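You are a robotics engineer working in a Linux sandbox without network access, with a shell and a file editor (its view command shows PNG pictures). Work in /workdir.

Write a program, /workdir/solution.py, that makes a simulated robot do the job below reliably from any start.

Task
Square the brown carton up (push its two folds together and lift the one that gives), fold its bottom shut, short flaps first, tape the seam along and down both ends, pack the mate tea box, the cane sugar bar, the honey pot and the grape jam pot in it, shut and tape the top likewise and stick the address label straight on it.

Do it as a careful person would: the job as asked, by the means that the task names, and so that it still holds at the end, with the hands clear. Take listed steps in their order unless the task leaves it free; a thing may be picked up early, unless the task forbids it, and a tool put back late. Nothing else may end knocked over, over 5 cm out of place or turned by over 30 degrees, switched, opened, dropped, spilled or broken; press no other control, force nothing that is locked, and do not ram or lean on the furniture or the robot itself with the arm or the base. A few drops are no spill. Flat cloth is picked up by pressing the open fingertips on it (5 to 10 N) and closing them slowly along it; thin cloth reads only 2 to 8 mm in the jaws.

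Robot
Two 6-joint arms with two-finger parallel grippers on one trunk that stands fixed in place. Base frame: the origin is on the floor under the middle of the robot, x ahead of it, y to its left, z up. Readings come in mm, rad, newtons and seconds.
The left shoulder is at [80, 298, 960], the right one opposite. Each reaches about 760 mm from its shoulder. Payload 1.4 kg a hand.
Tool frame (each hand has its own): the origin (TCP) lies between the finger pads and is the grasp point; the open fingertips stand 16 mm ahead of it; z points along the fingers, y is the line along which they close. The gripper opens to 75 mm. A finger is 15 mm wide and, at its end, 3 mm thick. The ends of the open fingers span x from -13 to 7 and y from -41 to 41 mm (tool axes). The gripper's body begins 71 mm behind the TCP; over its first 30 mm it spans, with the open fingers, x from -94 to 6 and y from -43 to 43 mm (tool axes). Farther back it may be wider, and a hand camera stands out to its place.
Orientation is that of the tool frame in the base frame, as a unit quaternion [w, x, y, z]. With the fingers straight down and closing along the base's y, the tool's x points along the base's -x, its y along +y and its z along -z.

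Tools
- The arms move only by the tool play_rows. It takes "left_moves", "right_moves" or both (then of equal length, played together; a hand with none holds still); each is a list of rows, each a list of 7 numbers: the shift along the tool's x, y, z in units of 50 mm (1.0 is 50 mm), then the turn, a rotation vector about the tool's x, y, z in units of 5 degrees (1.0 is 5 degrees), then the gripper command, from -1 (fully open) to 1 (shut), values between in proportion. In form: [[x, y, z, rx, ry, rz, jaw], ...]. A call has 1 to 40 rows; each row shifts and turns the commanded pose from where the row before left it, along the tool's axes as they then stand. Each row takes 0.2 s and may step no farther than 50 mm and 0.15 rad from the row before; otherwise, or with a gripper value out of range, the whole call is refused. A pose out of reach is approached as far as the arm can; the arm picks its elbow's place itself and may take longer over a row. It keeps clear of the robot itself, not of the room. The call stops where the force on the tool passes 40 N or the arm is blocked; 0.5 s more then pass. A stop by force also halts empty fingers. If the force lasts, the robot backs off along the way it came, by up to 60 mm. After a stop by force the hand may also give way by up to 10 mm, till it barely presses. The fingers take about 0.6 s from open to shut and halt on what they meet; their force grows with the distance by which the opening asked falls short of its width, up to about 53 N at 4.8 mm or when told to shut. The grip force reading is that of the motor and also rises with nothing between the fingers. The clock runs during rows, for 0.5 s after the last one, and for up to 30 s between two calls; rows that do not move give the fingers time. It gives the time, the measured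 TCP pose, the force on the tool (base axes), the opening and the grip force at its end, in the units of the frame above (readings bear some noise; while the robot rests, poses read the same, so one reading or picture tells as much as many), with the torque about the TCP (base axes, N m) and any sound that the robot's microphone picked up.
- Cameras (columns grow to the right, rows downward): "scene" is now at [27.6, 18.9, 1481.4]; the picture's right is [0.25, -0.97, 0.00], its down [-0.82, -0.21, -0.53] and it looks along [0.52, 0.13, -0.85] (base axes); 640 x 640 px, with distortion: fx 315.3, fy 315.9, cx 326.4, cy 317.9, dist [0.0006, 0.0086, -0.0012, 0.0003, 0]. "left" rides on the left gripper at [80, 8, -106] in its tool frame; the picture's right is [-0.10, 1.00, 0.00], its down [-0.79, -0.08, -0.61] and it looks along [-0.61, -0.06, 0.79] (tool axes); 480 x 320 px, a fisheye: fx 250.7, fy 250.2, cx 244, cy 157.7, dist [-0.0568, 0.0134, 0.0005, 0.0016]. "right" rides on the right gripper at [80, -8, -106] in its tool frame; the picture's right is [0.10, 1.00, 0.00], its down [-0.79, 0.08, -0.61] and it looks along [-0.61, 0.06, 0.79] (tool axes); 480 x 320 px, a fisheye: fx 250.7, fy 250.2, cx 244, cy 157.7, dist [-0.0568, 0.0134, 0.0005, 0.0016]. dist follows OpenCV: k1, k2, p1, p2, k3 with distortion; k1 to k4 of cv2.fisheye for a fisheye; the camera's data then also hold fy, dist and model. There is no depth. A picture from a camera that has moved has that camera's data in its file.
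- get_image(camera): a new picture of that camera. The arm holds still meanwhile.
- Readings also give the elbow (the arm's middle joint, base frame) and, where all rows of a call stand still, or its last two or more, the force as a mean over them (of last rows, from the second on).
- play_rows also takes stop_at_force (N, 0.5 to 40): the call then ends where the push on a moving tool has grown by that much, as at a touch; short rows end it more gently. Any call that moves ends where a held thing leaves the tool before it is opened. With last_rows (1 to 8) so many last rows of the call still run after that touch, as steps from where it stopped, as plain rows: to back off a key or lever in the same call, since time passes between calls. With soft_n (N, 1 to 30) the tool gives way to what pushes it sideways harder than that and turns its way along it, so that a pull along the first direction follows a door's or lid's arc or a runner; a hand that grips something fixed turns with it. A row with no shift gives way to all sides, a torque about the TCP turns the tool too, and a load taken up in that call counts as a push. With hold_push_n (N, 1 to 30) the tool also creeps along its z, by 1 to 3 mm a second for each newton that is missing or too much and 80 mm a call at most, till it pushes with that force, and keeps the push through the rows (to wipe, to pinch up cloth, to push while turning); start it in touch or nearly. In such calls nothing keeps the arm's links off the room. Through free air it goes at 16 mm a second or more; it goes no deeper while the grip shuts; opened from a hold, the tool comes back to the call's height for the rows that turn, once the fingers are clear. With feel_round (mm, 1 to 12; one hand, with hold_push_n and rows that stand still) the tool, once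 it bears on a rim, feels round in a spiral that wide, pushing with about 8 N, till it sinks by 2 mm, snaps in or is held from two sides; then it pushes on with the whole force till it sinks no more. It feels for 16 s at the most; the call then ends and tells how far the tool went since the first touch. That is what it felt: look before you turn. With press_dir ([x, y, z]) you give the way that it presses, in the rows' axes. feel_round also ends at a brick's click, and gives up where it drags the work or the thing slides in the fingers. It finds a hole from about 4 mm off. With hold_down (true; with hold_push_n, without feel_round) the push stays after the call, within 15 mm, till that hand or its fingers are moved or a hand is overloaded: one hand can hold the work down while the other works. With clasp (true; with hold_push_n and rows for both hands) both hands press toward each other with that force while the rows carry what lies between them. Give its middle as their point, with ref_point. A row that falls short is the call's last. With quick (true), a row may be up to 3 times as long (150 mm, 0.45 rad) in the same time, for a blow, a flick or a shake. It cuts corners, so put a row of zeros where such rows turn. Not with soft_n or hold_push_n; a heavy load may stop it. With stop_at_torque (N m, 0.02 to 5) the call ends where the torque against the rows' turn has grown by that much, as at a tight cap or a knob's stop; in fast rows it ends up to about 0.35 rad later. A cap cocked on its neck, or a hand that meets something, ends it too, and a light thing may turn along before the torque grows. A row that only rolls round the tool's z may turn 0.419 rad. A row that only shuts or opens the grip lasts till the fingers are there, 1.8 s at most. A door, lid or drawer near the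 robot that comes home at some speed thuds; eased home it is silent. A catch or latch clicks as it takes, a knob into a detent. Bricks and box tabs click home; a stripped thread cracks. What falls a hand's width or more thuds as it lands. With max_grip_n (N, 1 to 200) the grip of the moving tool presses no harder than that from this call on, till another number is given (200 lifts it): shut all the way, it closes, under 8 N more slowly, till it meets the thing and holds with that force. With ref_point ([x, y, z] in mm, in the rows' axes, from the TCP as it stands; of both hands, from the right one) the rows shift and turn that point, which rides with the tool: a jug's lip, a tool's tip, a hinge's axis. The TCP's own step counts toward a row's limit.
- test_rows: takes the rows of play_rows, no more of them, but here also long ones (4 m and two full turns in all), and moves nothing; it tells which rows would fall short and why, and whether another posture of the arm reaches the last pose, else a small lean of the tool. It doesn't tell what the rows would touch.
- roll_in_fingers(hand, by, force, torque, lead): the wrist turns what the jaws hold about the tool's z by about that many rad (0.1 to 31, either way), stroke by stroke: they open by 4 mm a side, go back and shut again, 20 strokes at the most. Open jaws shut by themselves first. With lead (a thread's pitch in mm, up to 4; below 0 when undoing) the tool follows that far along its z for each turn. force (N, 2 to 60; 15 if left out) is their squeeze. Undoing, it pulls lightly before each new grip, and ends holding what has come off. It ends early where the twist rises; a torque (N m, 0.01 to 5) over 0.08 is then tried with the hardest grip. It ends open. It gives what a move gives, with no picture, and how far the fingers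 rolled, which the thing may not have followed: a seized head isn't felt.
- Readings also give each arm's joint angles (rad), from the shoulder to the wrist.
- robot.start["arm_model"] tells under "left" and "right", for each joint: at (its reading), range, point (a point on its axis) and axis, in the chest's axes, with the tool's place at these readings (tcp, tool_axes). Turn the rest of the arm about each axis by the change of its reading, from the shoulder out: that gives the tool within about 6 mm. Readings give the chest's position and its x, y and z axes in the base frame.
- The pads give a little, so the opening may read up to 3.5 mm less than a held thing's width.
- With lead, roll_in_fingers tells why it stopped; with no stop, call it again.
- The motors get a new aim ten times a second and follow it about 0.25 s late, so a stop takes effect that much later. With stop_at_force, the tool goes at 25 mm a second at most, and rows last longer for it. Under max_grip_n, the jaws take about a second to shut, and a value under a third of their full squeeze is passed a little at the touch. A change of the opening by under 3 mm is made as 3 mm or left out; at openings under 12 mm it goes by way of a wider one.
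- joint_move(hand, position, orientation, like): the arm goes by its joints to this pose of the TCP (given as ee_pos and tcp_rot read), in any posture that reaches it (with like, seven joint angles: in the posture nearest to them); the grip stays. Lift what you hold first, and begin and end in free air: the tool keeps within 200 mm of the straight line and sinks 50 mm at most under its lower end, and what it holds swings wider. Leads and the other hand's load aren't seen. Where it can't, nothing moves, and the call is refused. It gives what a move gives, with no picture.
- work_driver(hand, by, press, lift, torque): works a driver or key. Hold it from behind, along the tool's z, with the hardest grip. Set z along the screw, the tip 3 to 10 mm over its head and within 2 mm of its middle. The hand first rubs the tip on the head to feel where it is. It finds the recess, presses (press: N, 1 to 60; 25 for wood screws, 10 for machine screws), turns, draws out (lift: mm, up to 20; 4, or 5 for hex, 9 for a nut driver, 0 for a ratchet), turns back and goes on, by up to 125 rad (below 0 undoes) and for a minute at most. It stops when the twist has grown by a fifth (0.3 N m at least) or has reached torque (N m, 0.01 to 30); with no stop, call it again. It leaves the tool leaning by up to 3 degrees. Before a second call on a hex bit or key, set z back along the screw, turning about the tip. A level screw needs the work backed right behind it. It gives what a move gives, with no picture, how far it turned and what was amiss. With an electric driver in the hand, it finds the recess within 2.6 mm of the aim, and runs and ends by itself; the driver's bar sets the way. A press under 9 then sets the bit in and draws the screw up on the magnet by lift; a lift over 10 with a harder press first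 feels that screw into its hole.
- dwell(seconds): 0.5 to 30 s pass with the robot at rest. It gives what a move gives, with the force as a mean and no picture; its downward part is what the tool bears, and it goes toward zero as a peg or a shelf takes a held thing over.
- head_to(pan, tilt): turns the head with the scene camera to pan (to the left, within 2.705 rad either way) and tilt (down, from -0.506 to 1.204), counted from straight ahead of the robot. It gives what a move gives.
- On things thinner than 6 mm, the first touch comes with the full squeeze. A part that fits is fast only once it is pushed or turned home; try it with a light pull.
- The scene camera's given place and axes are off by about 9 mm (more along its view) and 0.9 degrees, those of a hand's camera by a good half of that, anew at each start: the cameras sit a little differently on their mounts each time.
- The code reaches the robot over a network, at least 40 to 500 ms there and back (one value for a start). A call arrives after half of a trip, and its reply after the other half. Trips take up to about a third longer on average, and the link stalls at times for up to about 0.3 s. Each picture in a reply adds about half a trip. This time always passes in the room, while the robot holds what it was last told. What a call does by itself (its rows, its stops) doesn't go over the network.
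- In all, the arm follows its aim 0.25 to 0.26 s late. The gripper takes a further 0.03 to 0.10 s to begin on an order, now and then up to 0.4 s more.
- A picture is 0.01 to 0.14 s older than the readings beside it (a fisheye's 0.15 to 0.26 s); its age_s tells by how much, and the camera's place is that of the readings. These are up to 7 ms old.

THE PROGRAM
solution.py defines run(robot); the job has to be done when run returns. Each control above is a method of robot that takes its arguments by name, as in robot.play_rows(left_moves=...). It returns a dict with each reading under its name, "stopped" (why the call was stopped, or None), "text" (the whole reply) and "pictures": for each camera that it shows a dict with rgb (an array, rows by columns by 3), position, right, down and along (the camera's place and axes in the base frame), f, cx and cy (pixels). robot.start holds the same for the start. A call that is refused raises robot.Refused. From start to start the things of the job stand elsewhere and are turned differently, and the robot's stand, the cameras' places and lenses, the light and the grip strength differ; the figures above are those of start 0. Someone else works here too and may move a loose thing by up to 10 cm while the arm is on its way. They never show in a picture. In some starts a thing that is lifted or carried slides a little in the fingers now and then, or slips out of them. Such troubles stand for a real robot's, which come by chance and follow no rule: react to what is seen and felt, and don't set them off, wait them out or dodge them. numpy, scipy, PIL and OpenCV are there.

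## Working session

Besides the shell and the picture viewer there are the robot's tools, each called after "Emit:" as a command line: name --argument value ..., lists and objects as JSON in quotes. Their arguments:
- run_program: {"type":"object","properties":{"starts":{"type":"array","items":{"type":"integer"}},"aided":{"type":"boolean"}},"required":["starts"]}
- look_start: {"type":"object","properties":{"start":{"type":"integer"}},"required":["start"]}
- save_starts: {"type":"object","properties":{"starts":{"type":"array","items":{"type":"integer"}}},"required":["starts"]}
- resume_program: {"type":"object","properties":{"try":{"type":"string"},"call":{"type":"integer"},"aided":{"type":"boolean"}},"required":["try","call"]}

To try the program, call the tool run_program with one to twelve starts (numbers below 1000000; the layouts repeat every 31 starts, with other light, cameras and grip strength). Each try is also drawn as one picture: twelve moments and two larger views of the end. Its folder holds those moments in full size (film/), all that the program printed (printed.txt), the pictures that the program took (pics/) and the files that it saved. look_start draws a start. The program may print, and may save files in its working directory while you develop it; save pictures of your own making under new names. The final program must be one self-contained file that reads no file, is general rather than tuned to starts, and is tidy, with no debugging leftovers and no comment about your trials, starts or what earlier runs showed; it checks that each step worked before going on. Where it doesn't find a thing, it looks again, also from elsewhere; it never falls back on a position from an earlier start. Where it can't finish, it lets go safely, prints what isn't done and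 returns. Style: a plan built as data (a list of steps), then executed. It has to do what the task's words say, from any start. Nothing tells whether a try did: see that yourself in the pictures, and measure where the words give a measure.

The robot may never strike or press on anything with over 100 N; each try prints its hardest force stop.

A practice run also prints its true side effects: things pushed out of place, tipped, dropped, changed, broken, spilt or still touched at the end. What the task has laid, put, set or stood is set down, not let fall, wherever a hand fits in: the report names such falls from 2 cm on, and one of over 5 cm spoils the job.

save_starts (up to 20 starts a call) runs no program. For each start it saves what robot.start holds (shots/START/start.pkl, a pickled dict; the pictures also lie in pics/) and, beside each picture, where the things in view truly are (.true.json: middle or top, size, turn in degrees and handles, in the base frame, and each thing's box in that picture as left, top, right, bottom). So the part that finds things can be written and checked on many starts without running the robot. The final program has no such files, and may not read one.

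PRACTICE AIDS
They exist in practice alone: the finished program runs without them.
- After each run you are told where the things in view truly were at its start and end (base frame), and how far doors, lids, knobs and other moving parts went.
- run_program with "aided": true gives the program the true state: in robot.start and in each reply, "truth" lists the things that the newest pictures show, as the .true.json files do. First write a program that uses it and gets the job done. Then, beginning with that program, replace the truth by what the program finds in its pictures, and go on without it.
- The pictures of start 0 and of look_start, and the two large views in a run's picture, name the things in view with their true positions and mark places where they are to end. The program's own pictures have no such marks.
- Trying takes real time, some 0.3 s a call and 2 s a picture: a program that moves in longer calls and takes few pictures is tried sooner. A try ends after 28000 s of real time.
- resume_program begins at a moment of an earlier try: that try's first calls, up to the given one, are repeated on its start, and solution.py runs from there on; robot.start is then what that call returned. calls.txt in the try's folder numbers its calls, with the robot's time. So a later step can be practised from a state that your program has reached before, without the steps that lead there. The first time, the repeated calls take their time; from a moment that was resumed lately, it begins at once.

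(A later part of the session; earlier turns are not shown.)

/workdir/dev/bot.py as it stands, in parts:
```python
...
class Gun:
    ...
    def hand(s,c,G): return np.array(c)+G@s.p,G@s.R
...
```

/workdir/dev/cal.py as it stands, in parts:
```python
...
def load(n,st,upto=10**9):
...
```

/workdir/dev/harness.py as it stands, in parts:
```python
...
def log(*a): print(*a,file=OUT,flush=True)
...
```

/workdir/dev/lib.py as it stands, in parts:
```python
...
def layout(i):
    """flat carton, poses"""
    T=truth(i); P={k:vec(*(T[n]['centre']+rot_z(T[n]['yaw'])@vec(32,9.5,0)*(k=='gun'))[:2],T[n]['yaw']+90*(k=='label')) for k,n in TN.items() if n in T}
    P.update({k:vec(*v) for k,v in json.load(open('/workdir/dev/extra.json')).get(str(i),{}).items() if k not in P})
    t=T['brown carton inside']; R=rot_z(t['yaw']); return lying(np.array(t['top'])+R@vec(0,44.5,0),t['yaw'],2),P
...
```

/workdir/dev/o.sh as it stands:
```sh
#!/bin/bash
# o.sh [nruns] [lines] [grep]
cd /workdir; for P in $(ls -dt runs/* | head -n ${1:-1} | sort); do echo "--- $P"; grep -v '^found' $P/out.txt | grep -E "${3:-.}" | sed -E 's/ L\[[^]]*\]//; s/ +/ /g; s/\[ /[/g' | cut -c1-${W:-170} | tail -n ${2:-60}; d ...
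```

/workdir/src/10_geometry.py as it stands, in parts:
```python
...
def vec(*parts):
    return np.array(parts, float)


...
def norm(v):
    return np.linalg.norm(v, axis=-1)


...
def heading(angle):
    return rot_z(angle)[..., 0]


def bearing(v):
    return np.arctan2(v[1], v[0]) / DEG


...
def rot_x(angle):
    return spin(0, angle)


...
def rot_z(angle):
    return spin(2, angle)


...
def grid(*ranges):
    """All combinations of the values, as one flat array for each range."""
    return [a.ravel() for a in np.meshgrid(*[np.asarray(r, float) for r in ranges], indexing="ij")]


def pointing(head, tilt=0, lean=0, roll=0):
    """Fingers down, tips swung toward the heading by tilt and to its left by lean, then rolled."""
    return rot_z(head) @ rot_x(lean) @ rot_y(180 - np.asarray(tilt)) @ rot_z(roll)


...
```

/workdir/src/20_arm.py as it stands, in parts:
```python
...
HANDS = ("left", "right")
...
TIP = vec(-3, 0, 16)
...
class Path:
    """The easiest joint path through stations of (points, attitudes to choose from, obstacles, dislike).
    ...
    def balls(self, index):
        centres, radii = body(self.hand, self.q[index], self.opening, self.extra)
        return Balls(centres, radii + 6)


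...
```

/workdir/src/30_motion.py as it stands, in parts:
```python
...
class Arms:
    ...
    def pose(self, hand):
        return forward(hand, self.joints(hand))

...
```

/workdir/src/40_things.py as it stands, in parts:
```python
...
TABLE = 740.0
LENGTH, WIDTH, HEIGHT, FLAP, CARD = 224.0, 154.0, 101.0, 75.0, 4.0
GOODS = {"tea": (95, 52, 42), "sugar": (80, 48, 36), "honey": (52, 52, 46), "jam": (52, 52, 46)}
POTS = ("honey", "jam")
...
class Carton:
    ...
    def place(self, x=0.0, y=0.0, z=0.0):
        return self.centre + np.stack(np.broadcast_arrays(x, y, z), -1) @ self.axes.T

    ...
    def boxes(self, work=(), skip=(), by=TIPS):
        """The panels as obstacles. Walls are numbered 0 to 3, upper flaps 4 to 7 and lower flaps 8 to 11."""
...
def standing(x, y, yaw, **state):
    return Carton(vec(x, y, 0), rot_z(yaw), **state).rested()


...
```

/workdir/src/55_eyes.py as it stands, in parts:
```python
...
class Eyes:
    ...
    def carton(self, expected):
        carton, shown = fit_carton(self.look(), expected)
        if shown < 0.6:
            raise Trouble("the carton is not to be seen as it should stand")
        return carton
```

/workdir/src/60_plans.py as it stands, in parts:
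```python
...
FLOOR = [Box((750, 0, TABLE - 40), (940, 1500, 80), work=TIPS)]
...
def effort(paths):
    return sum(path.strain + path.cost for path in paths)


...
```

```bash
cd /workdir; W=200 dev/o.sh 1 40
```

```text
--- runs/086_start9
#268 clasp 0 [-4. -1. -1.] [-1. 1. 4.] C[467 -25 866] yaw -24 up [0 0 -57] l[-115 -49 -20] F[0 1 0] r[-107 55 -47] F[1 -5 2] 
#270 clasp 0 [-5. -3. -0.] [-1. 2. 4.] C[467 -25 866] yaw -25 up [0 0 -57] l[-116 -48 -21] F[-1 5 0] r[-107 54 -47] F[1 -8 2] 
#272 clasp 1 [-3. -3. -1.] [0. 2. 4.] C[474 -17 886] yaw -24 up [-11 5 -56] l[-115 -48 -21] F[-2 4 -1] r[-108 54 -49] F[0 -6 0] 
#274 clasp 2 [-2. -4. -2.] [-0. 2. 4.] C[476 -7 900] yaw -24 up [-23 10 -52] l[-114 -47 -19] F[-3 4 0] r[-110 54 -49] F[-1 -5 -1] 
#276 clasp 3 [-4. -3. 0.] [1. 2. 2.] C[472 7 907] yaw -22 up [-35 15 -43] l[-116 -48 -16] F[-2 5 -1] r[-112 53 -47] F[-1 -5 -1] 
#278 clasp 4 [-2. -5. 2.] [1. 1. -1.] C[437 31 899] yaw -203 up [-51 22 -14] l[-115 -47 -5] F[-2 5 0] r[-121 53 -36] F[-1 -5 0] 
#280 clasp 5 [-2. -5. 1.] [1. 1. -1.] C[437 40 902] yaw -202 up [-53 22 -7] l[-115 -47 -6] F[-2 5 1] r[-119 53 -38] F[-1 -5 0] 
#282 clasp 6 [-3. -5. 2.] [0. 1. 1.] C[451 44 899] yaw -201 up [-53 21 -10] l[-115 -47 -10] F[-1 5 0] r[-115 52 -44] F[-1 -6 -1] 
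#284 clasp 7 [-2. -5. -1.] [1. 1. -4.] C[452 44 884] yaw -201 up [-53 20 -10] l[-116 -47 -10] F[-1 5 0] r[-115 52 -44] F[0 -4 0] 
#286 clasp 8 [-3. -4. -1.] [-0. 3. -2.] C[490 30 871] yaw -201 up [-53 21 -9] l[-114 -47 -10] F[0 5 0] r[-114 52 -44] F[-1 -5 -1] 
#288 clasp 9 [-4. -3. 3.] [1. 4. -2.] C[512 23 855] yaw -201 up [-54 20 1] l[-112 -46 -5] F[1 6 0] r[-113 52 -41] F[0 -4 0] 
#290 clasp 9 [1. -1. 0.] [-1. 1. -7.] C[513 23 854] yaw -202 up [-53 21 0] l[-110 -50 -11] F[0 0 0] r[-108 55 -44] F[0 0 0] 
#294 LOOK 0.96 C[510 24 857] yaw -203 up [-53 23 0] corner 90 U[0 0 0 0] ERR [-3 1 3] -99 -0 [-1 0 -1 1]
#298 pinched C[509 25 856] yaw -202 up [-53 21 2] corner 90 U[1 2 1 -1] r[421 63 968] F[-1 -1 0] 
#300 c C[495 25 862] yaw -209 up [-50 27 10] corner 90 U[1 0 1 -1] r[424 66 989] F[-2 -1 1] 
#302 c C[474 32 869] yaw -216 up [-44 31 18] corner 90 U[1 0 1 -1] r[426 69 1007] F[-1 -1 2] 
#304 c C[455 46 880] yaw -223 up [-38 34 27] corner 90 U[1 0 1 -1] r[428 69 1027] F[0 0 1] 
#306 c C[441 60 885] yaw -230 up [-30 34 34] corner 90 U[1 -1 1 -1] r[433 68 1036] F[0 0 1] 
#308 c C[433 74 889] yaw -237 up [-23 34 40] corner 90 U[1 -2 1 -1] r[438 65 1041] F[0 0 1] 
#310 c C[428 87 892] yaw 115 up [-17 31 45] corner 90 U[1 -3 1 -1] r[442 60 1042] F[1 0 0] 
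#312 c C[429 87 879] yaw 115 up [-16 31 45] corner 90 U[1 -3 1 -1] r[443 60 1029] F[1 0 0] 
#314 c C[445 51 859] yaw 115 up [-15 29 47] corner 90 U[1 -3 1 -1] r[462 18 1009] F[0 0 1] 
#316 c C[461 21 842] yaw 115 up [-14 27 49] corner 90 U[1 -3 1 -1] r[481 -20 989] F[0 0 1] 
#318 c C[471 5 829] yaw 115 up [-11 18 53] corner 90 U[1 0 1 -1] r[500 -56 965] F[0 0 1] 
#320 c C[479 -8 814] yaw 115 up [-6 9 56] corner 90 U[1 0 1 -1] r[518 -91 934] F[1 0 0] 
#321 carried C[479 -8 814] yaw 115 up [-6 9 56] corner 90 U[1 0 1 -1] r[518 -91 934] F[1 0 0] 
#323 down C[475 -19 793] yaw 115 up [0 0 57] corner 90 U[1 0 1 -1] r[525 -120 892] F[3 1 -4] 
#328 LOOK 0.97 C[473 -16 792] yaw 115 up [0 0 57] corner 90 U[3 -3 0 -3] ERR [-2 2 -1] -1 -0 [2 -3 -1 -3]
== #328 turn_over done t=796 cpu 41
```

View /workdir/runs/086_start9/film.png

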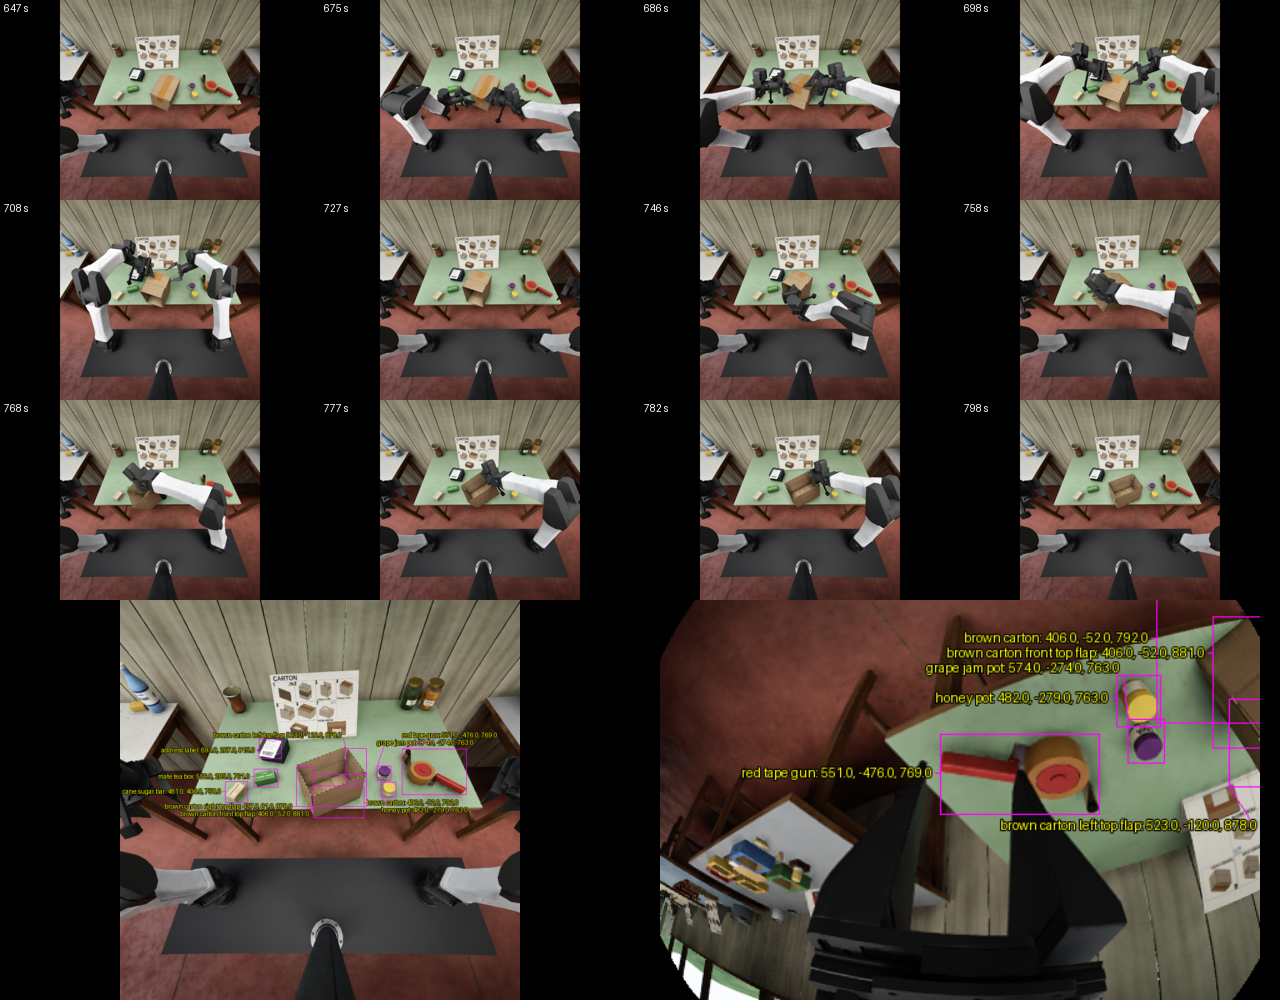

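```bash
cd /workdir; cat src/15_camera.py src/50_vision.py src/55_eyes.py
```

```text
# ---------------------------------------------------------------- cameras


class View:
    """A picture with the place and the lens of its camera."""

    def __init__(self, picture):
        self.rgb, self.position = picture["rgb"], np.array(picture["position"], float)
        self.axes = np.column_stack([picture["right"], picture["down"], picture["along"]])
        self.focal, self.middle = vec(picture["f"], picture["fy"]), vec(picture["cx"], picture["cy"])
        self.lens, self.fisheye = list(picture["dist"]), picture.get("model") == "fisheye"

    def moved(self, change, about=None):
        """The view with its camera turned (a rotation vector in degrees) about a point, and then shifted."""
        other, turn = copy.copy(self), from_rotvec(change[3:] * DEG)
        about = self.position if about is None else about
        other.position, other.axes = about + turn @ (self.position - about) + change[:3], turn @ self.axes
        return other

    def project(self, points):
        local, k = (points - self.position) @ self.axes, self.lens
        if self.fisheye:
            off = norm(local[..., :2]) + 1e-9
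            angle = np.arctan2(off, local[..., 2])
            flat = local[..., :2] * (angle * np.polyval(k[3::-1] + [1], angle ** 2) / off)[..., None]
        else:
            flat = local[..., :2] / np.maximum(local[..., 2:], 1)
            square, both = (flat ** 2).sum(-1, keepdims=True), flat.prod(-1, keepdims=True)
            flat = (flat * np.polyval([k[4], k[1], k[0], 1], square) + 2 * both * vec(k[2], k[3])
                    + (square + 2 * flat ** 2) * vec(k[3], k[2]))
        return flat * self.focal + self.middle

    def rays(self, pixels):
        pixels = np.asarray(pixels, float)
        matrix = np.array([[self.focal[0], 0, self.middle[0]], [0, self.focal[1], self.middle[1]], [0, 0, 1]])
        undistort = cv2.fisheye.undistortPoints if self.fisheye else cv2.undistortPoints
        flat = undistort(pixels.reshape(-1, 1, 2), matrix, np.array(self.lens)).reshape(pixels.shape)
        return unit(np.concatenate([flat, np.ones_like(flat[..., :1])], -1)) @ self.axes.T

    def at_height(self, pixels, height):
        rays = self.rays(pixels)
        return self.position + rays * ((height - self.position[2]) / rays[..., 2])[..., None]


# ---------------------------------------------------------------- finding things in pictures
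# A tone is log(red / green), log(blue / green) and log(green), counted from the table's own colour.

TONES = {"table": ((0, 0, -0.25), (0.1, 0.12, 0.8)), "card": ((0.33, -0.12, -0.45), (0.13, 0.15, 0.7)),
         "white": ((0.15, 0.19, 0.3), (0.1, 0.1, 0.4)), "sugar": ((0.2, 0.04, 0.25), (0.08, 0.1, 0.25)),
         "jam": ((0.72, 0.9, -1.0), (0.3, 0.35, 0.6)), "honey": ((0.24, -0.6, 0.17), (0.13, 0.25, 0.3)),
         "tea": ((-0.3, -0.38, -0.3), (0.19, 0.24, 0.6)), "red": ((1.25, 0.15, -1.0), (0.5, 0.3, 0.7)),
         "dark": ((0.15, 0.22, -1.9), (0.25, 0.3, 0.8))}


def sample(image, pixels):
    """The picture's values at these pixels, not a number outside it."""
    flat = np.ascontiguousarray(pixels, np.float32).reshape(-1, 1, 2)
    parts = [cv2.remap(image, part, None, cv2.INTER_LINEAR, borderValue=[np.nan] * 4)
             for part in np.array_split(flat, len(flat) // 30000 + 1)]
    return np.concatenate(parts).reshape(pixels.shape[:-1] + image.shape[2:])


def tones_of(view, balls):
    """The picture's tones, not a number where these spheres hide the room."""
    light = np.log(cv2.GaussianBlur(view.rgb.astype(np.float32), (0, 0), 0.6) + 4)
    tones = np.dstack([light[..., 0] - light[..., 1], light[..., 2] - light[..., 1], light[..., 1]])
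    top = sample(tones, view.project(np.column_stack(grid(range(380, 740, 12), range(-520, 520, 12), [TABLE]))))
    green = top[(top[:, 0] < -0.04) & (top[:, 1] < -0.04) & (top[:, 2] > 4.3)]
    tones -= np.median(green, axis=0) if len(green) > 30 else vec(-0.17, -0.18, 5.14)
    hidden = np.zeros(tones.shape[:2], np.uint8)
    for part in balls:
        for ray, pixel, radius in zip(part.centres - view.position, view.project(part.centres), part.radii):
            if ray @ view.axes[:, 2] > radius + 15:
                cv2.circle(hidden, pixel.astype(int).tolist(), int(view.focal[0] * (radius + 4) / norm(ray)) + 3, 1, -1)
    tones[hidden > 0] = np.nan
    return tones


def likeness(tones, name):
    """From 0 to 1, how much each pixel has this colour."""
    middle, spread = TONES[name]
    return 1 / (1 + (((tones - np.float32(middle)) / np.float32(spread)) ** 2).sum(-1) ** 3)


def line(a, b, inside, step=8):
    """Edge points: rows of a point, the edge's direction and a direction to its inside."""
    count = max(1, int(norm(b - a) / step))
    points = a + (b - a) * ((np.arange(count) + 0.5) / count)[:, None]
    return np.stack([points, np.tile(unit(b - a), (count, 1)), unit(inside - points)], 1)


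def rim(corners, step=8):
    return np.vstack([line(a, b, np.mean(corners, 0), step) for a, b in zip(corners, np.roll(corners, -1, 0))])


def disc(middle, radius):
    return rim(middle + heading(np.arange(0, 360, 15)) * radius)


def oblong(middle, length, width):
    return rim(middle + np.array([(1, 1, 0), (-1, 1, 0), (-1, -1, 0), (1, -1, 0)]) * vec(length, width, 0) / 2)


def block(middle, size, eye):
    """The edges that bound a cuboid as it is seen from the eye."""
    half, edges = vec(*size) / 2, []
    for k, a, b in zip(*grid(range(3), (-1, 1), (-1, 1))):
        along, u, v = np.roll(np.eye(3), -int(k), 0)
        point = middle + (a * u + b * v) * half
        if a * u @ (eye - point) * (b * v @ (eye - point)) < 0:
            edges.append(line(point - along * half, point + along * half, middle))
    return np.vstack(edges)


def placed(edges, pose):
    """Edges moved to a pose on the table: x, y and yaw."""
    moved = edges @ rot_z(pose[2]).T
    moved[:, 0, :2] += pose[:2]
    return moved


def across(view, edges):
    """Where edge points lie in the picture, and the picture's direction out of the edge."""
    at, ahead, inside = view.project(np.stack([edges[:, 0] + shift for shift in (0, edges[:, 1], edges[:, 2])]))
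    out = unit((ahead - at)[:, ::-1] * vec(1, -1) + 1e-9)
    return at, out * np.where((out * (inside - at)).sum(-1) > 0, -1, 1)[:, None]


def steps_found(image, at, out, reach):
    """Across each edge point, how far off the picture's value falls most, and by how much."""
    offsets = np.arange(-reach - 1.5, reach + 1.6, 0.5)
    profile = sample(image, at[:, None] + out[:, None] * offsets[:, None])
    fall = profile[:, :-4] - profile[:, 4:]
    fall = np.nan_to_num(norm(fall) if fall.ndim == 3 else fall)
    best = (fall * np.exp(-0.5 * (offsets[2:-2] / reach) ** 2))[:, 1:-1].argmax(1) + 1
    before, peak, after = (fall[np.arange(len(at)), best + k] for k in (-1, 0, 1))
    nudge = np.clip(0.25 * (after - before) / np.maximum(2 * peak - before - after, 1e-3), -0.25, 0.25)
    return offsets[2:-2][best] + nudge, peak


def refine(model, start, spread, reaches, usable=None, first=None):
    """Fits numbers so that a model's edges lie on those in the pictures; also gives the trust in each point.

    model(numbers) lists (view, image, edges); usable(numbers) may give a weight for each edge point."""
    numbers, spread = np.array(start if first is None else first, float), np.asarray(spread, float)
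    for reach in reaches:
        found = []
        for view, image, edges in model(numbers):
            at, out = across(view, edges)
            offset, strength = steps_found(image, at, out, reach)
            found.append((at + out * offset[:, None], out, np.clip(strength * 4 - 0.6, 0, 1)))
        target, out, weight = map(np.concatenate, zip(*found))
        weight = weight * (usable(numbers) if usable else 1)

        def miss(trial):
            return ((np.vstack([view.project(edges[:, 0]) for view, _, edges in model(trial)]) - target) * out).sum(-1)

        now, change = miss(numbers), np.zeros(len(numbers))
        slope = np.column_stack([(miss(numbers + step) - now) * 50 for step in np.diag(spread / 50)])
        for _ in range(6):
            trust = weight / (1 + ((now + slope @ change) / (0.6 + reach / 4)) ** 2) ** 2
            change = -np.linalg.solve(slope.T * trust @ slope / 2 + np.eye(len(numbers)),
                                      slope.T * trust @ now / 2 + (numbers - start) / spread)
        numbers = numbers + change * spread
    return numbers, trust


class Look:
    """How a thing looks: its colour, that round it, its size and its edges for an eye in its own frame."""

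    def __init__(self, colour, ground, size, edges, turns=(0, 180), solid=False):
        self.colour, self.ground, self.size, self.edges, self.turns, self.solid = colour, ground, size, edges, turns, solid

    def image(self, view):
        return 1 - likeness(view.tones, self.ground) if self.solid else likeness(view.tones, self.colour)

    def outline(self, view, pose):
        return self.edges((view.position - vec(*pose[:2], 0)) @ rot_z(pose[2]))

    def spot(self, view, low, high):
        """The place within these bounds where a patch of the thing's colour and size stands out most."""
        x, y = np.meshgrid(*[np.arange(a - 60, b + 60, 4.0) for a, b in zip(low, high)])
        tones = sample(view.tones, view.project(np.dstack([x, y, np.full(x.shape, TABLE + self.size[2])])))
        colour, ground = (np.nan_to_num(likeness(tones, name)) for name in (self.colour, self.ground))
        inner, outer = (int(self.size[1] / 4),) * 2, (int(self.size[0] / 4) + 12,) * 2
        score = (cv2.blur(colour, inner) + 0.3 * cv2.blur(ground - colour, outer))[15:-15, 15:-15]
        best = np.unravel_index(score.argmax(), score.shape)
        return vec(x[15:, 15:][best], y[15:, 15:][best])

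    def find(self, view, low, high):
        """The thing's pose within these bounds, and how much of its outline shows there (0 to 1)."""
        image, middle, options = self.image(view), self.spot(view, low, high), []
        shifts = np.column_stack(grid(*[np.linspace(-1, 1, 15) * (12 + self.size[1] / 6)] * 2, [0]))
        centre = vec(*middle, TABLE + self.size[2])
        moves = view.project(centre + shifts) - view.project(centre)
        for yaw in np.arange(*self.turns, 900 / self.size[0]):
            at, out = across(view, placed(self.outline(view, (*middle, yaw)), (*middle, yaw)))
            fall = sum(sample(image, at - out * d + moves[:, None]) - sample(image, at + out * d + moves[:, None])
                       for d in (1.5, 3.5))
            scores = np.nan_to_num(fall).mean(1)
            options.append((scores.max(), vec(*middle + shifts[scores.argmax(), :2], yaw)))
        pose = max(options, key=lambda option: option[0])[1]
        edges = self.outline(view, pose)
        pose, trust = refine(lambda pose: [(view, image, placed(edges, pose))], pose, (10, 10, 10), (5, 3, 2))
        return pose, trust.mean()


def box_look(colour):
    size = GOODS[colour]
    return Look(colour, "table", size, lambda eye: block(Z * (TABLE + size[2] / 2), size, eye), solid=True)


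def pot_look(colour):
    return Look(colour, "table", GOODS[colour], lambda eye: disc(Z * (TABLE + 45), 25.5), turns=(0, 1))


def flat_edges(eye):
    """The flat carton's outline: that of its lower layer toward the eye, and that of its upper layer elsewhere."""
    edges = []
    for side in (1, -1):
        long, short = side * eye[1] > 126, side * eye[0] > 186
        height = 1 if short else 11 + 2 * side
        ends = [((-180, 126.5), (32, 126.5), 0), ((40, 126.5), (180, 126.5), 9)] if long else [
            ((-180, 126.5), (-40, 126.5), 4), ((-30, 126.5), (180, 126.5), 13)]
        ends += [((side * x, a), (side * x, b), height) for x, a, b in ((183, -120, -56), (186, -46, 46), (183, 56, 120))]
        edges += [line(vec(a[0], a[1] * side, TABLE + z), vec(b[0], b[1] * side, TABLE + z), Z * TABLE) for a, b, z in ends]
    return np.vstack(edges)


LOOKS = {"flat": Look("card", "table", (370, 251, 11), flat_edges),
         "tea": box_look("tea"), "sugar": box_look("sugar"),
         "honey": pot_look("honey"), "jam": pot_look("jam"),
         "label": Look("white", "dark", (114, 76, 75), lambda eye: oblong(Z * (TABLE + 75), 114, 76), turns=(-85, 85)),
         "gun": Look("red", "table", (72, 72, 57), lambda eye: np.vstack(
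             [disc(Z * (TABLE + 57), 36), block(vec(-121, -30.5, TABLE + 29), (118, 19, 36), eye)]), turns=(0, 360))}
WORK_AREA = ((290, -620), (730, 580))


def find_leaflet(view):
    """The middle of the foot of the biggest white thing behind the work, and its yaw."""
    behind = np.zeros(view.rgb.shape[:2], np.uint8)
    corners = np.column_stack(grid((600, 1150), (-550, 500), (TABLE, TABLE + 280)))
    cv2.fillConvexPoly(behind, cv2.convexHull(view.project(corners).astype(np.int32)), 1)
    _, labels, stats, _ = cv2.connectedComponentsWithStats(behind * (likeness(view.tones, "white") > 0.6))
    pixels = np.argwhere(labels == 1 + stats[1:, cv2.CC_STAT_AREA].argmax())[:, ::-1]
    left, right = view.at_height(pixels[(pixels @ np.array([(-0.6, 0.6), (1, 1)])).argmax(0)], TABLE)
    return vec(*(left + right)[:2] / 2, bearing(left - right) - 90)


def right_way_round(view, pose):
    """The flat carton's pose, turned half round if the slots between its flaps show there."""
    slots = np.stack(np.broadcast_arrays(np.arange(-39, -26, 2), np.r_[-115:-55:8, 60:120:8][:, None], 12), -1)
    poses = [pose, vec(*pose[:2], wrap(pose[2] + 180))]
    return min(poses, key=lambda pose: np.nanmean(sample(view.tones, view.project(
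        slots @ rot_z(pose[2]).T + vec(*pose[:2], TABLE)))[..., 2].min(-1)))


PANEL_CORNERS = np.array([(0, 1, 1), (0, -1, 1), (0, -1, -1), (0, 1, -1)])


def panel_corners(boxes):
    return np.array([box.centre + PANEL_CORNERS * box.half @ box.axes.T for box in boxes])


def panel_edges(boxes):
    corners, parts = panel_corners(boxes), np.linspace(0.06, 0.94, 12)[:, None, None, None]
    along = np.roll(corners, -1, 1) - corners
    points = corners + along * parts
    return np.stack(np.broadcast_arrays(points, unit(along), unit(corners.mean(1, keepdims=True) - points)), -2).reshape(-1, 3, 3)


def in_sight(eye, points, boxes):
    """Which of the points no panel hides."""
    seen = np.ones(len(points), bool)
    for box in boxes:
        start, way = (points - box.centre) @ box.axes, unit(eye - points) @ box.axes
        far = -start[:, 0] / np.where(abs(way[:, 0]) > 1e-6, way[:, 0], 1e-6)
        seen &= (far < 5) | (np.abs(start + way * far[:, None]) > box.half + 2)[:, 1:].any(1)
    return seen


def silhouette(view, boxes):
    mask = np.zeros(view.rgb.shape[:2], np.uint8)
    for corners in view.project(panel_corners(boxes)):
        cv2.fillConvexPoly(mask, np.rint(corners * 16).astype(np.int32), 1, shift=4)
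    return mask


def fit_carton(view, expected):
    """The carton's place, corner and upper flaps in the scene picture, and how much of it looks like card."""
    upright, prone = np.abs(expected.axes[2, :0:-1]) > 0.7
    firm = max(expected.lower) > 80
    cover = np.nan_to_num(likeness(view.tones, "card") - likeness(view.tones, "table") - likeness(view.tones, "white") / 2)
    shades = view.tones * np.float32((3, 2, 1.5))

    def state(numbers):
        x, y, turn, corner, *upper = numbers
        height = TABLE + CARD / 2 + np.sin(corner * DEG) * WIDTH / 2 if prone else expected.centre[2]
        return expected.but(centre=vec(x, y, height), axes=rot_z(turn) @ expected.axes, corner=corner, upper=upper)

    def best_shift(numbers):
        carton = state(numbers)
        mask = silhouette(view, carton.boxes())
        left, top, wide, high = cv2.boundingRect(mask)
        window = np.pad(cover, 45)[top:top + high + 90, left:left + wide + 90]
        _, score, _, at = cv2.minMaxLoc(cv2.matchTemplate(window, np.float32(mask[top:top + high, left:left + wide]), cv2.TM_CCORR))
        return score, np.r_[view.at_height(view.project(carton.centre) + at - 45, carton.centre[2])[:2], numbers[2:]]

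    def evidence(numbers):
        boxes = state(numbers).boxes()
        edges = panel_edges(boxes)
        edges = edges[in_sight(view.position, edges[:, 0], boxes)]
        strength = steps_found(shades, *across(view, edges), 1)[1]
        return (np.minimum(strength, 0.45) - 0.22).sum() + (cover * silhouette(view, boxes)).sum() / 25

    def scan(numbers, index, values):
        return max((np.r_[numbers[:index], value, numbers[index + 1:]] for value in values), key=evidence)

    def visible(numbers):
        boxes = state(numbers).boxes()
        return in_sight(view.position, panel_edges(boxes)[:, 0], boxes)

    def settled(numbers, reaches):
        return refine(lambda numbers: [(view, shades, panel_edges(state(numbers).boxes()))], numbers,
                      [8, 8, 5, 0.1 if firm else 5] + [8 if upright else 0.5] * 4, reaches, visible)[0]

    numbers = vec(*expected.centre[:2], 0, expected.corner, *expected.upper)
    corners = np.r_[2, 15:121:12] - numbers[3] if prone else np.arange(-30, 31, 10)
    for turns, corners in ((range(-40, 41, 8), corners), (range(-6, 7, 2), np.arange(-6, 7, 3))):
        corners = [90] if firm else numbers[3] + corners
        numbers = max((best_shift(np.r_[numbers[:2], numbers[2] + turn, max(2, corner), numbers[4:]])
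                       for turn in turns for corner in corners), key=lambda option: option[0])[1]
    numbers = settled(numbers, (5, 3))
    for index in range(4, 8) if upright else ():
        numbers = scan(numbers, index, range(-16, 101, 4))
    carton = state(settled(numbers, (4, 3, 2)))
    carton.corner = max(2, carton.corner)
    mask = silhouette(view, carton.boxes()) > 0
    return carton, 1 - np.nanmean(likeness(view.tones[mask], "table") + likeness(view.tones[mask], "white")) * 4


# ---------------------------------------------------------------- looking

HEAD = {"pan": 0.0, "tilt": 1.05}
SURVEY_POSTURES = {
    "left": ((17, 24, 118, 16, -58, -52), (-21, 47, 64, 65, -61, -36), (-46, 45, 58, 68, 25, -91),
             (-15, 38, 67, 73, 1, 6), (-57, 51, 64, 68, 34, 101), (0, -29, 156, 15, -17, 106)),
    "right": ((-22, 24, 109, 51, 55, 92), (31, -16, 149, -14, 28, 105), (53, 19, 98, 62, -31, 51),
              (18, 29, 86, 48, -4, -35), (34, 41, 70, 78, -12, -100), (75, 32, 104, 30, -64, -98))}
CAMERA_SPREAD = {"scene": vec(7, 6, 9, 0.55, 0.55, 0.55), **dict.fromkeys(HANDS, vec(4.5, 3.5, 6, 0.3, 0.3, 0.3))}
JOINT_SPREAD, VIEW_SPREAD = vec(0.45, 0.35, 0.5, 2.7, 1.8, 2.5), vec(1.2, 1.2, 1.2, 0.2, 0.2, 0.2)
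LANDMARKS = ("flat", "honey", "jam", "label", "tea", "sugar")


class Eyes:
    """Takes pictures and knows how far off the cameras sit on their mounts."""

    def __init__(self, arms):
        self.arms, self.errors, self.mounts = arms, {camera: np.zeros(6) for camera in CAMERA_SPREAD}, {}
        for hand in HANDS:
            view, (point, axes) = View(arms.reply["pictures"][hand]), forward(hand, arms.read(hand))
            self.mounts[hand] = axes.T @ (view.position - point), axes.T @ view.axes

    def corrected(self, view):
        if view.camera == "scene":
            return view.moved(self.errors["scene"])
        point, axes = forward(view.camera, view.joints + misreading(view.camera, view.joints))
        other, (place, attitude), error = copy.copy(view), self.mounts[view.camera], self.errors[view.camera]
        other.position, other.axes = point + axes @ (place + error[:3]), axes @ from_rotvec(error[3:] * DEG) @ attitude
        return other

    def raw(self, camera):
        view = View(self.arms.call("get_image", camera=camera)["pictures"][camera])
        view.camera = camera
        if camera in HANDS:
            axes = view.axes @ self.mounts[camera][1].T
            view.joints = inverse(camera, view.position + SHIFT[camera] - axes @ self.mounts[camera][0], axes, at=0)[0]
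        view.tones = tones_of(self.corrected(view), [self.arms.balls(hand) for hand in HANDS])
        view.shades = np.where(np.isnan(view.tones), np.nan, view.rgb / 100).astype(np.float32)
        return view

    def look(self, camera="scene"):
        return self.corrected(self.raw(camera))

    def calibrate(self, views, poses):
        """Finds the joints' offsets and the cameras' errors with which all views agree on where the things are."""
        def model(numbers):
            sixes, places = numbers[:-3 * len(poses)].reshape(-1, 6), numbers[-3 * len(poses):].reshape(-1, 3)
            self.errors = dict(zip(CAMERA_SPREAD, sixes))
            for hand, offset in zip(HANDS, sixes[3:]):
                set_offset(hand, offset * DEG)
            seen = [self.corrected(view).moved(change) for view, change in zip(views, [np.zeros(6), *sixes[5:]])]
            return [(seen[k], image, placed(edges, places[n])) for k, n, image, edges in sights]

        spread = np.concatenate([*CAMERA_SPREAD.values(), *[JOINT_SPREAD] * 2, *[VIEW_SPREAD] * (len(views) - 1)])
        numbers = start = np.r_[spread * 0, np.ravel(list(poses.values()))]
        for rough, reaches in ((True, (32, 22, 14, 9, 6, 4)), (False, (3, 2))):
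            sights = [(k, n, LOOKS[name].image(view) if rough else view.shades, LOOKS[name].outline(view, pose))
                      for k, view in enumerate(views) for n, (name, pose) in enumerate(poses.items())
                      if name == "flat" or not np.isnan(sample(view.tones, view.project(vec(*pose[:2], TABLE)))).any()]
            numbers, trust = refine(model, start, np.r_[spread, (40, 40, 5) * len(poses)], reaches, first=numbers)
        model(numbers)
        self.debug = numbers, trust, model
        return trust.mean()

    def carton(self, expected):
        carton, shown = fit_carton(self.look(), expected)
        if shown < 0.6:
            raise Trouble("the carton is not to be seen as it should stand")
        return carton
```

```bash
cd /workdir; cat src/62_gun_plans.py; sed -n 1,49p dev/vis.py
```

```text
# ---------------------------------------------------------------- ways of handling the tape gun
# The gun's frame has its origin in the roller, x away from the handle and y toward the roll.

ROLLER, HUB = 12.0, vec(-104, 65, 0)
GUN_BALLS = np.array([(*(HUB + heading(angle) * 30 + Z * side), 24) for angle in range(0, 360, 60) for side in (-6, 6)]
                     + [(x, 34.5, 0, 16) for x in range(-274, -169, 25)] + [(-45, 28, z, 10) for z in (-14, 14)])
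END = LENGTH / 2 + CARD / 2
TOP = HEIGHT / 2 + CARD
TAIL = 58.0


class GunGrip:
    """How the right hand holds the gun: the hand's axes in the gun's frame, and the gun's parts in the hand's."""

    weight = 4.6

    def __init__(self, along, tilt, roll):
        self.tip, self.axes = vec(along, 34.5, -16), pointing(0, tilt, 0, roll)
        self.at, self.centre = self.in_hand(vec(0, 0, 0)), self.in_hand(vec(-120, 55, 0))
        self.balls = np.column_stack([self.in_hand(GUN_BALLS[:, :3]), GUN_BALLS[:, 3]])

    def in_hand(self, points):
        return (points - self.tip) @ self.axes + TIP


GUN_GRIPS = CARRYING_GRIP, TAPING_GRIP = GunGrip(-194, 15, 0), GunGrip(-181, 10, 180)


def level_gun(pose, high=0):
    """The roller's place and the gun's axes as it lies at a pose on the table, or hangs above it."""
    return vec(*pose[:2], TABLE + 29 + high) - rot_z(pose[2]) @ HUB, rot_z(pose[2])


def gun_path(grip, pose, obstacles):
    """The right hand's path down to the lying gun."""
    stops = [level_gun(pose, high) for high in (65, 30, 0)]
    return Path("right", [(point, axes @ grip.axes, obstacles, 0) for point, axes in stops], 50, grip.at, roomy=10)


def regrip_pose(home, obstacles):
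    """A pose near the gun's own at which the hand can take it both ways round."""
    def crowding(pose):
        point, axes = level_gun(pose)
        room = min((thing.distance(point + GUN_BALLS[:, :3] @ axes.T) - GUN_BALLS[:, 3]).min() for thing in obstacles)
        reach = min(inverse("right", point, axes @ grip.axes, grip.at)[1] for grip in GUN_GRIPS)
        return strain(reach, room, 40) + norm(pose - home) / 150 + abs(pose[1] + 450) / 200

    poses = sorted(np.column_stack(grid(range(480, 621, 20), range(-520, -299, 20), range(20, 71, 10))), key=crowding)
    return cheapest(((effort([gun_path(grip, pose, obstacles) for grip in GUN_GRIPS]) + crowding(pose), pose)
                     for pose in poses), 1.5, 30)


def gun_axes(carton, pitch):
    """The gun upright over the seam, its roller lower than its handle by `pitch`."""
    return rot_z(bearing(carton.axes[:, 0])) @ rot_y(pitch) @ rot_x(90)


STROKE = ((END + 55, TOP + 45, 80), (END + 45, TOP - TAIL, 86), (END + ROLLER, TOP - TAIL, 86), (END + ROLLER, TOP, 86),
          (END - 10, TOP + ROLLER, 80), (40, TOP + ROLLER, 80), (-40, TOP + ROLLER, 50), (-END + 10, TOP + ROLLER, 38),
          (-END - 2 * ROLLER, TOP, 35), (-END - ROLLER, TOP - TAIL, 35), (-END - ROLLER, TOP - TAIL, 65),
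          (-END - 40, TOP + 40, 55))


def taping_paths(carton, obstacles):
    """The gun's stroke, the left hand's hold across the seam at its start, and its hold beside it at its end."""
    shut, grip = carton.folded(dict.fromkeys(range(4), 90)), TAPING_GRIP
    near, more = obstacles + shut.boxes(work=range(4, 8)), vec(-8, -4, 0, 4, 8)
    stroke = Path("right", [(shut.place(x, 0, z), gun_axes(shut, pitch + more) @ grip.axes, near, abs(more) / 10)
                            for x, z, pitch in STROKE], 22, grip.at, grip.balls, stride=50, roomy=10)
    stroke.pitches = [pitch + more[pick] for (_, _, pitch), pick in zip(STROKE, stroke.picks)]
    tilt, roll = grid((10, 20, 30, 40), (0, 180))
    axes, clear = pointing(bearing(shut.axes[:, 0]), tilt, 0, roll), [stroke.balls(step) for step in range(6)]
    gap = FLAP / 2 * (np.sin(carton.upper[3] * DEG) - np.sin(carton.upper[2] * DEG))
    across = Path("left", [(shut.place(-78, gap * part, TOP + high), axes, near + clear, abs(tilt - 30) / 30)
                           for high, part in ((90, 1), (45, 1), (20, 0.3), (2, 0))], FULL_OPENING, rigid=True, roomy=30)
    tilt, lean, roll, place = grid(range(0, 46, 15), range(-45, 1, 15), range(-135, 181, 45), range(-30, 71, 25))
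    axes, clear = pointing(bearing(shut.axes[:, 0]), tilt, lean, roll), [stroke.balls(step) for step in range(7, 11)]
    beside = Path("left", [(shut.place(place, 50, TOP + high), axes, near + clear, abs(lean) / 100 + tilt / 150)
                           for high in (45, 2)], 0, rigid=True, roomy=35)
    return effort([stroke, across, beside]), stroke, across, beside


def taping_place(carton, things):
    """The place near this one where the shut carton is taped most easily."""
    places = [carton.but(centre=vec(x, y, carton.centre[2]), axes=rot_z(bearing(vec(x, y, 0) - arm_base("left")) + turn))
              for x, y, turn in zip(*grid(range(450, 531, 20), range(-70, 31, 25), (6, 11)))]
    places.sort(key=lambda place: tight(place.room(things), 60) + norm(place.centre - carton.centre) / 150)
    return cheapest(((taping_paths(place, FLOOR + things)[0] + tight(place.room(things)), place) for place in places), 4, 14)
from lib import *
CORN=np.array([(a,b,c) for a in(-.5,.5) for b in(-.5,.5) for c in(-.5,.5)])
EDG=[(i,j) for i in range(8) for j in range(i) if bin(i^j).count('1')==1]
def wire(im,v,box,col=(255,0,255),s=1):
    c=box.centre+(CORN*2*box.half)@box.axes.T
    for i,j in EDG: cv2.polylines(im,[(((v.project(np.linspace(c[i],c[j],8))+.5)*s-.5)*16).clip(-1e5,1e5).astype(np.int32)],False,col,1,cv2.LINE_AA,4)
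def big(v,s=2): return cv2.resize(np.ascontiguousarray(v.rgb),None,fx=s,fy=s,interpolation=cv2.INTER_CUBIC)
def mont(ims,cols,name='a',width=None):
    if width: ims=[cv2.resize(i,None,fx=width/i.shape[1],fy=width/i.shape[1],interpolation=cv2.INTER_AREA if width<i.shape[1] else cv2.INTER_CUBIC) for i in ims]
    ims=[np.dstack([i]*3) if i.ndim==2 else i for i in ims]
    H=max(i.shape[0] for i in ims); W=max(i.shape[1] for i in ims); M=np.zeros((H*((len(ims)+cols-1)//cols),W*cols,3),np.uint8)
    for k,i in enumerate(ims): M[k//cols*H:k//cols*H+i.shape[0],k%cols*W:k%cols*W+i.shape[1]]=i
    cv2.imwrite('/workdir/v/%s.png'%name,M[:,:,::-1]); print(M.shape)
from scipy.optimize import least_squares
def START(i): return pickle.load(open(f'/workdir/shots/{i}/start.pkl','rb'))
def true_view(i,cam):
    v=View(START(i)['pictures'][cam]); T=json.load(open(f'/workdir/shots/{i}/pics/000_{cam}.true.json'))['things']; H,W=v.rgb.shape[:2]
    obs=[(t['centre']+(CORN*t['size'])@rot_z(t['yaw']).T,np.array(t['box'],float)) for t in T if 'box' in t and len(t.get('size',()))==3]
    def res(x):
        w=v.moved(x); r=[]
        for c,b in obs:
            u=w.project(c); r+=list((np.r_[u.min(0),u.max(0)]-b)*((b>1)&(b<vec(W,H,W,H)-2)))
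        return np.r_[r,x/vec(8,8,8,1,1,1)*(.4 if cam=='scene' else .1)]
    f=least_squares(res,np.zeros(6),loss='soft_l1'); w=v.moved(f.x); w.err=f.x; w.rms=np.sqrt((f.fun**2).mean()); w.n=len(obs); return w
def rect(c,yaw,a,b,z): return [vec(*c[:2],z)+rot_z(yaw)@vec(i*a/2,j*b/2,0) for i,j in((1,1),(-1,1),(-1,-1),(1,-1))]
def known_edges(T):
    E={}; t=T['inside'] if 'inside' in T else T['brown carton inside']; yaw=t['yaw']; c=np.array(t['top'])+rot_z(yaw)@vec(75,44.5,0)
    E['card']=rim(rect(c,yaw,370,251,751),10)
    for k,n in(('honey','honey pot'),('jam','grape jam pot')):
        if n in T: E[k]=rim(vec(*T[n]['centre'][:2],785)+heading(np.arange(0,360,18))*25.5)
    t=T['address label']; E['white']=rim(rect(t['centre'],t['yaw'],76,114,815))
    return E
def cam_fit(v,E,about=None,spread=(10,10,10,3,3,3)):
    tn=tones_of(v); M={k:likeness(tn,k) for k in E}
    return refine(lambda x:[(v.moved(x,about),M[k],E[k]) for k in E],np.zeros(6),spread,(20,16,12,8,5,3,2,2))
def dots(im,v,E,s=1,col=(255,0,255)):
    for e in (E.values() if isinstance(E,dict) else [E]):
        for u in v.project(e[:,0]): cv2.circle(im,tuple((((u+.5)*s-.5)*16).clip(-1e5,1e5).astype(int).tolist()),12,col,-1,cv2.LINE_AA,4)
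def topdown(v,origin,R,xs,ys,z,px=1.):
    x,y=np.meshgrid(np.arange(*xs,px),np.arange(ys[1],ys[0],-px)); P=vec(*origin[:2],0)+np.stack([x,y,0*x+z],-1)@R.T
    return sample(np.ascontiguousarray(v.rgb),v.project(P))
TN={'tea':'mate tea box','sugar':'cane sugar bar','honey':'honey pot','jam':'grape jam pot','label':'address label','gun':'red tape gun'}
def tru(T):
    o={}; t=T.get('inside') or T.get('brown carton inside')
    if t: o['flat']=vec(*(np.array(t['top'])+rot_z(t['yaw'])@vec(75,44.5,0))[:2],t['yaw'])
    for k,n in TN.items():
        if n in T: o[k]=vec(*(T[n]['centre']+rot_z(T[n]['yaw'])@vec(28,9.5,0)*(k=='gun'))[:2],T[n]['yaw']+90*(k=='label'))
    return o
def perr(k,p,t): d=p-t; d[2]=wrap(d[2],{'gun':360,'honey':.01,'jam':.01}.get(k,180)); return d
```

```bash
cd /workdir/dev; cat > _t2.py <<'E'
from lib import *
import os
for f in sorted(glob.glob('/workdir/runs/*/log.pkl')):
    try: L=pickle.load(open(f,'rb'))['log']
    except Exception as e: continue
    last={}
    for e in L:
        for t in e.get('truth') or []:
            n=t['name']
            if 'carton' in n or 'centre' not in t: continue
            c=np.array(t['centre'])
            if n in last and norm(c-last[n][0])>12 and 'gun' not in n:
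                r=e.get('reply') or e.get('last')
                print(f.split('/')[-2],n,'#',last[n][1],e['n'],last[n][0],c,[np.round(r[h+'_ee_pos']).astype(int).tolist() for h in HANDS])
            last[n]=(c,e['n'])
E
python3 _t2.py | cut -c1-200 | tail -30; grep -l -i "someone\|moved by" /workdir/runs/*/*.txt | head
```

```text
062_start8 address label # 82 83 [565. 160. 816.] [565. 162. 828.] [[475, 129, 820], [470, -290, 831]]
062_start8 address label # 85 86 [565. 162. 828.] [565. 162. 815.] [[259, 440, 1043], [257, -444, 1047]]
067_start9 mate tea box # 63 64 [577. 256. 761.] [556. 285. 761.] [[257, 436, 1041], [334, 40, 808]]
```

```bash
cd /workdir; cat > src/64_goods_plans.py <<'E'
# ---------------------------------------------------------------- ways of handling the goods

PLACES_IN_CARTON = {"tea": (48, 31), "sugar": (-52, 33), "honey": (32, -31), "jam": (-32, -31)}
GRIP_DEPTH = 22


class Held:
    """One of the goods in a hand with these axes."""

    weight = 1.0

    def __init__(self, name, axes, yaw):
        length, width, height = GOODS[name]
        middles = heading(yaw) * np.linspace(-1, 1, 3)[:, None] * (length - width) / 2 + Z * (GRIP_DEPTH - height / 2)
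        self.balls = np.column_stack([middles @ axes + TIP, np.full(3, width * 0.62)])
        self.centre = self.balls[1, :3]


def moving_path(name, pose, point, yaw, taking, leaving, high):
    """A hand's path down to one of the goods, and down from `high` to set it at this point and yaw.

    `taking` and `leaving` are the obstacles at the two places."""
    length, width, height = GOODS[name]
    swing, half, tilt, lean = grid(range(0, 180, 20) if name in POTS else (0, 180), (0, 180), range(-30, 41, 10), (-9, 0, 9))
    first = pointing(pose[2] + swing + half, tilt)
    last = rot_z(yaw) @ rot_x(lean) @ pointing(half, tilt)
    up, dislike = Z * (height - GRIP_DEPTH), abs(tilt) / 100 + abs(lean) / 30
    stations = [(vec(*pose[:2], TABLE + z) + up, first, taking, dislike) for z in (100, 50, 0)]
    stations += [(point + up + Z * (z + abs(lean[:, None]) / 3), last, leaving, dislike) for z in (high, high * 0.6, high / 4, 0)]
    path = min((Path(hand, stations, width + 14, stride=360, roomy=12, rigid=True) for hand in HANDS), key=lambda path: effort([path]))
    return effort([path]), path, Held(name, first[path.picks[0]], pose[2])


def packing_path(name, pose, carton, things, packed):
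    """The path that takes one of the goods to its place in the carton."""
    x, y = PLACES_IN_CARTON[name]
    point = carton.place(x, y * np.sign(carton.axes[0, 1]), CARD - HEIGHT / 2)
    around = FLOOR + things + carton.boxes()
    return moving_path(name, pose, point, bearing(carton.axes[:, 0]), around, around + packed, HEIGHT + FLAP + 15)
E
cd dev; cat > _t.py <<'E'
from lib import *
c=standing(470,-15,-65,lower=[90]*4); print(c.centre)
for i in range(31):
    f,P=layout(i); o=[]
    for n in GOODS:
        t=time.time(); cost,p,h=packing_path(n,P[n],c,around(P,n),[])
        sh=(9 if n in POTS else 2,2,8,3); k=np.unravel_index(p.picks[0],sh)
        o.append('%s %s %.1f t%d l%d'%(n[:2],p.hand[0],cost,k[2]*10-30,k[3]*9-9))
    print(i,' | '.join(o),'%.1fs'%(time.time()-t))
E
OMP_NUM_THREADS=1 python3 _t.py
```

```text
[470.  -15.  792.5]
0 te l 54.9 t40 l9 | su l 38.8 t20 l9 | ho l 42.7 t40 l-9 | ja r 44.5 t10 l9 0.1s
1 te l 54.9 t40 l9 | su l 38.8 t20 l9 | ho r 44.1 t0 l9 | ja r 44.1 t0 l9 0.1s
2 te l 58.8 t40 l9 | su l 38.8 t20 l9 | ho r 44.1 t0 l9 | ja r 44.4 t10 l9 0.1s
3 te l 54.9 t40 l9 | su l 38.8 t20 l9 | ho r 44.1 t0 l9 | ja r 53.7 t40 l9 0.0s
4 te l 54.9 t40 l9 | su l 38.8 t20 l9 | ho r 44.1 t0 l9 | ja r 44.1 t0 l9 0.1s
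5 te l 54.9 t40 l9 | su l 38.8 t20 l9 | ho r 44.1 t0 l9 | ja r 45.4 t20 l9 0.1s
6 te l 54.9 t40 l9 | su l 124.7 t10 l9 | ho r 50.9 t-30 l9 | ja r 45.4 t20 l9 0.1s
7 te l 54.9 t40 l9 | su l 38.8 t20 l9 | ho r 44.1 t0 l9 | ja r 45.4 t20 l9 0.0s
8 te l 54.9 t40 l9 | su l 38.8 t20 l9 | ho r 44.1 t0 l9 | ja r 44.1 t0 l9 0.1s
9 te l 55.0 t40 l9 | su l 38.8 t20 l9 | ho r 44.1 t0 l9 | ja r 46.8 t0 l9 0.0s
10 te l 54.9 t40 l9 | su l 38.8 t20 l9 | ho r 44.1 t0 l9 | ja r 44.1 t0 l9 0.1s
11 te l 54.9 t40 l9 | su l 38.8 t20 l9 | ho l 42.7 t40 l-9 | ja r 45.4 t20 l9 0.1s
12 te l 54.9 t40 l9 | su l 38.8 t20 l9 | ho l 42.7 t40 l-9 | ja r 44.1 t0 l9 0.1s
13 te l 54.9 t40 l9 | su l 38.8 t20 l9 | ho l 42.8 t40 l-9 | ja r 44.1 t0 l9 0.1s
14 te l 54.9 t40 l9 | su l 38.8 t20 l9 | ho r 44.1 t0 l9 | ja r 49.1 t40 l9 0.0s
15 te l 54.9 t40 l9 | su l 38.8 t20 l9 | ho r 44.1 t0 l9 | ja r 44.1 t0 l9 0.0s
16 te l 54.9 t40 l9 | su l 38.8 t20 l9 | ho l 42.7 t40 l-9 | ja r 44.1 t0 l9 0.1s
17 te l 54.9 t40 l9 | su l 38.8 t20 l9 | ho l 42.8 t40 l-9 | ja r 44.6 t10 l9 0.0s
18 te l 54.9 t40 l9 | su l 38.8 t20 l9 | ho l 42.7 t40 l-9 | ja r 57.4 t40 l9 0.0s
19 te l 54.9 t40 l9 | su l 38.8 t20 l9 | ho l 42.7 t40 l-9 | ja r 49.0 t40 l9 0.0s
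20 te l 54.9 t40 l9 | su l 38.8 t20 l9 | ho r 44.1 t0 l9 | ja r 44.1 t0 l9 0.0s
21 te l 54.9 t40 l9 | su l 38.8 t20 l9 | ho r 44.1 t0 l9 | ja r 44.2 t0 l9 0.0s
22 te l 58.9 t40 l9 | su l 38.8 t20 l9 | ho r 44.1 t0 l9 | ja r 44.1 t0 l9 0.1s
23 te l 54.9 t40 l9 | su l 38.8 t20 l9 | ho r 44.1 t0 l9 | ja r 44.6 t10 l9 0.1s
24 te l 71.3 t40 l9 | su l 38.8 t20 l9 | ho r 44.1 t0 l9 | ja r 44.2 t0 l9 0.0s
25 te l 58.6 t40 l9 | su l 38.8 t20 l9 | ho r 47.1 t30 l9 | ja r 44.1 t0 l9 0.1s
26 te l 54.9 t40 l9 | su l 38.8 t20 l9 | ho l 42.7 t40 l-9 | ja r 59.0 t40 l9 0.0s
27 te l 54.9 t40 l9 | su l 38.8 t20 l9 | ho r 44.1 t0 l9 | ja r 45.4 t20 l9 0.0s
28 te l 54.9 t40 l9 | su l 38.8 t20 l9 | ho r 44.1 t0 l9 | ja r 466.3 t-30 l9 0.0s
29 te l 55.0 t40 l9 | su l 38.8 t20 l9 | ho r 44.1 t0 l9 | ja r 44.1 t0 l9 0.1s
30 te l 58.7 t40 l9 | su l 38.9 t20 l9 | ho r 44.1 t0 l9 | ja r 44.1 t0 l9 0.1s
```

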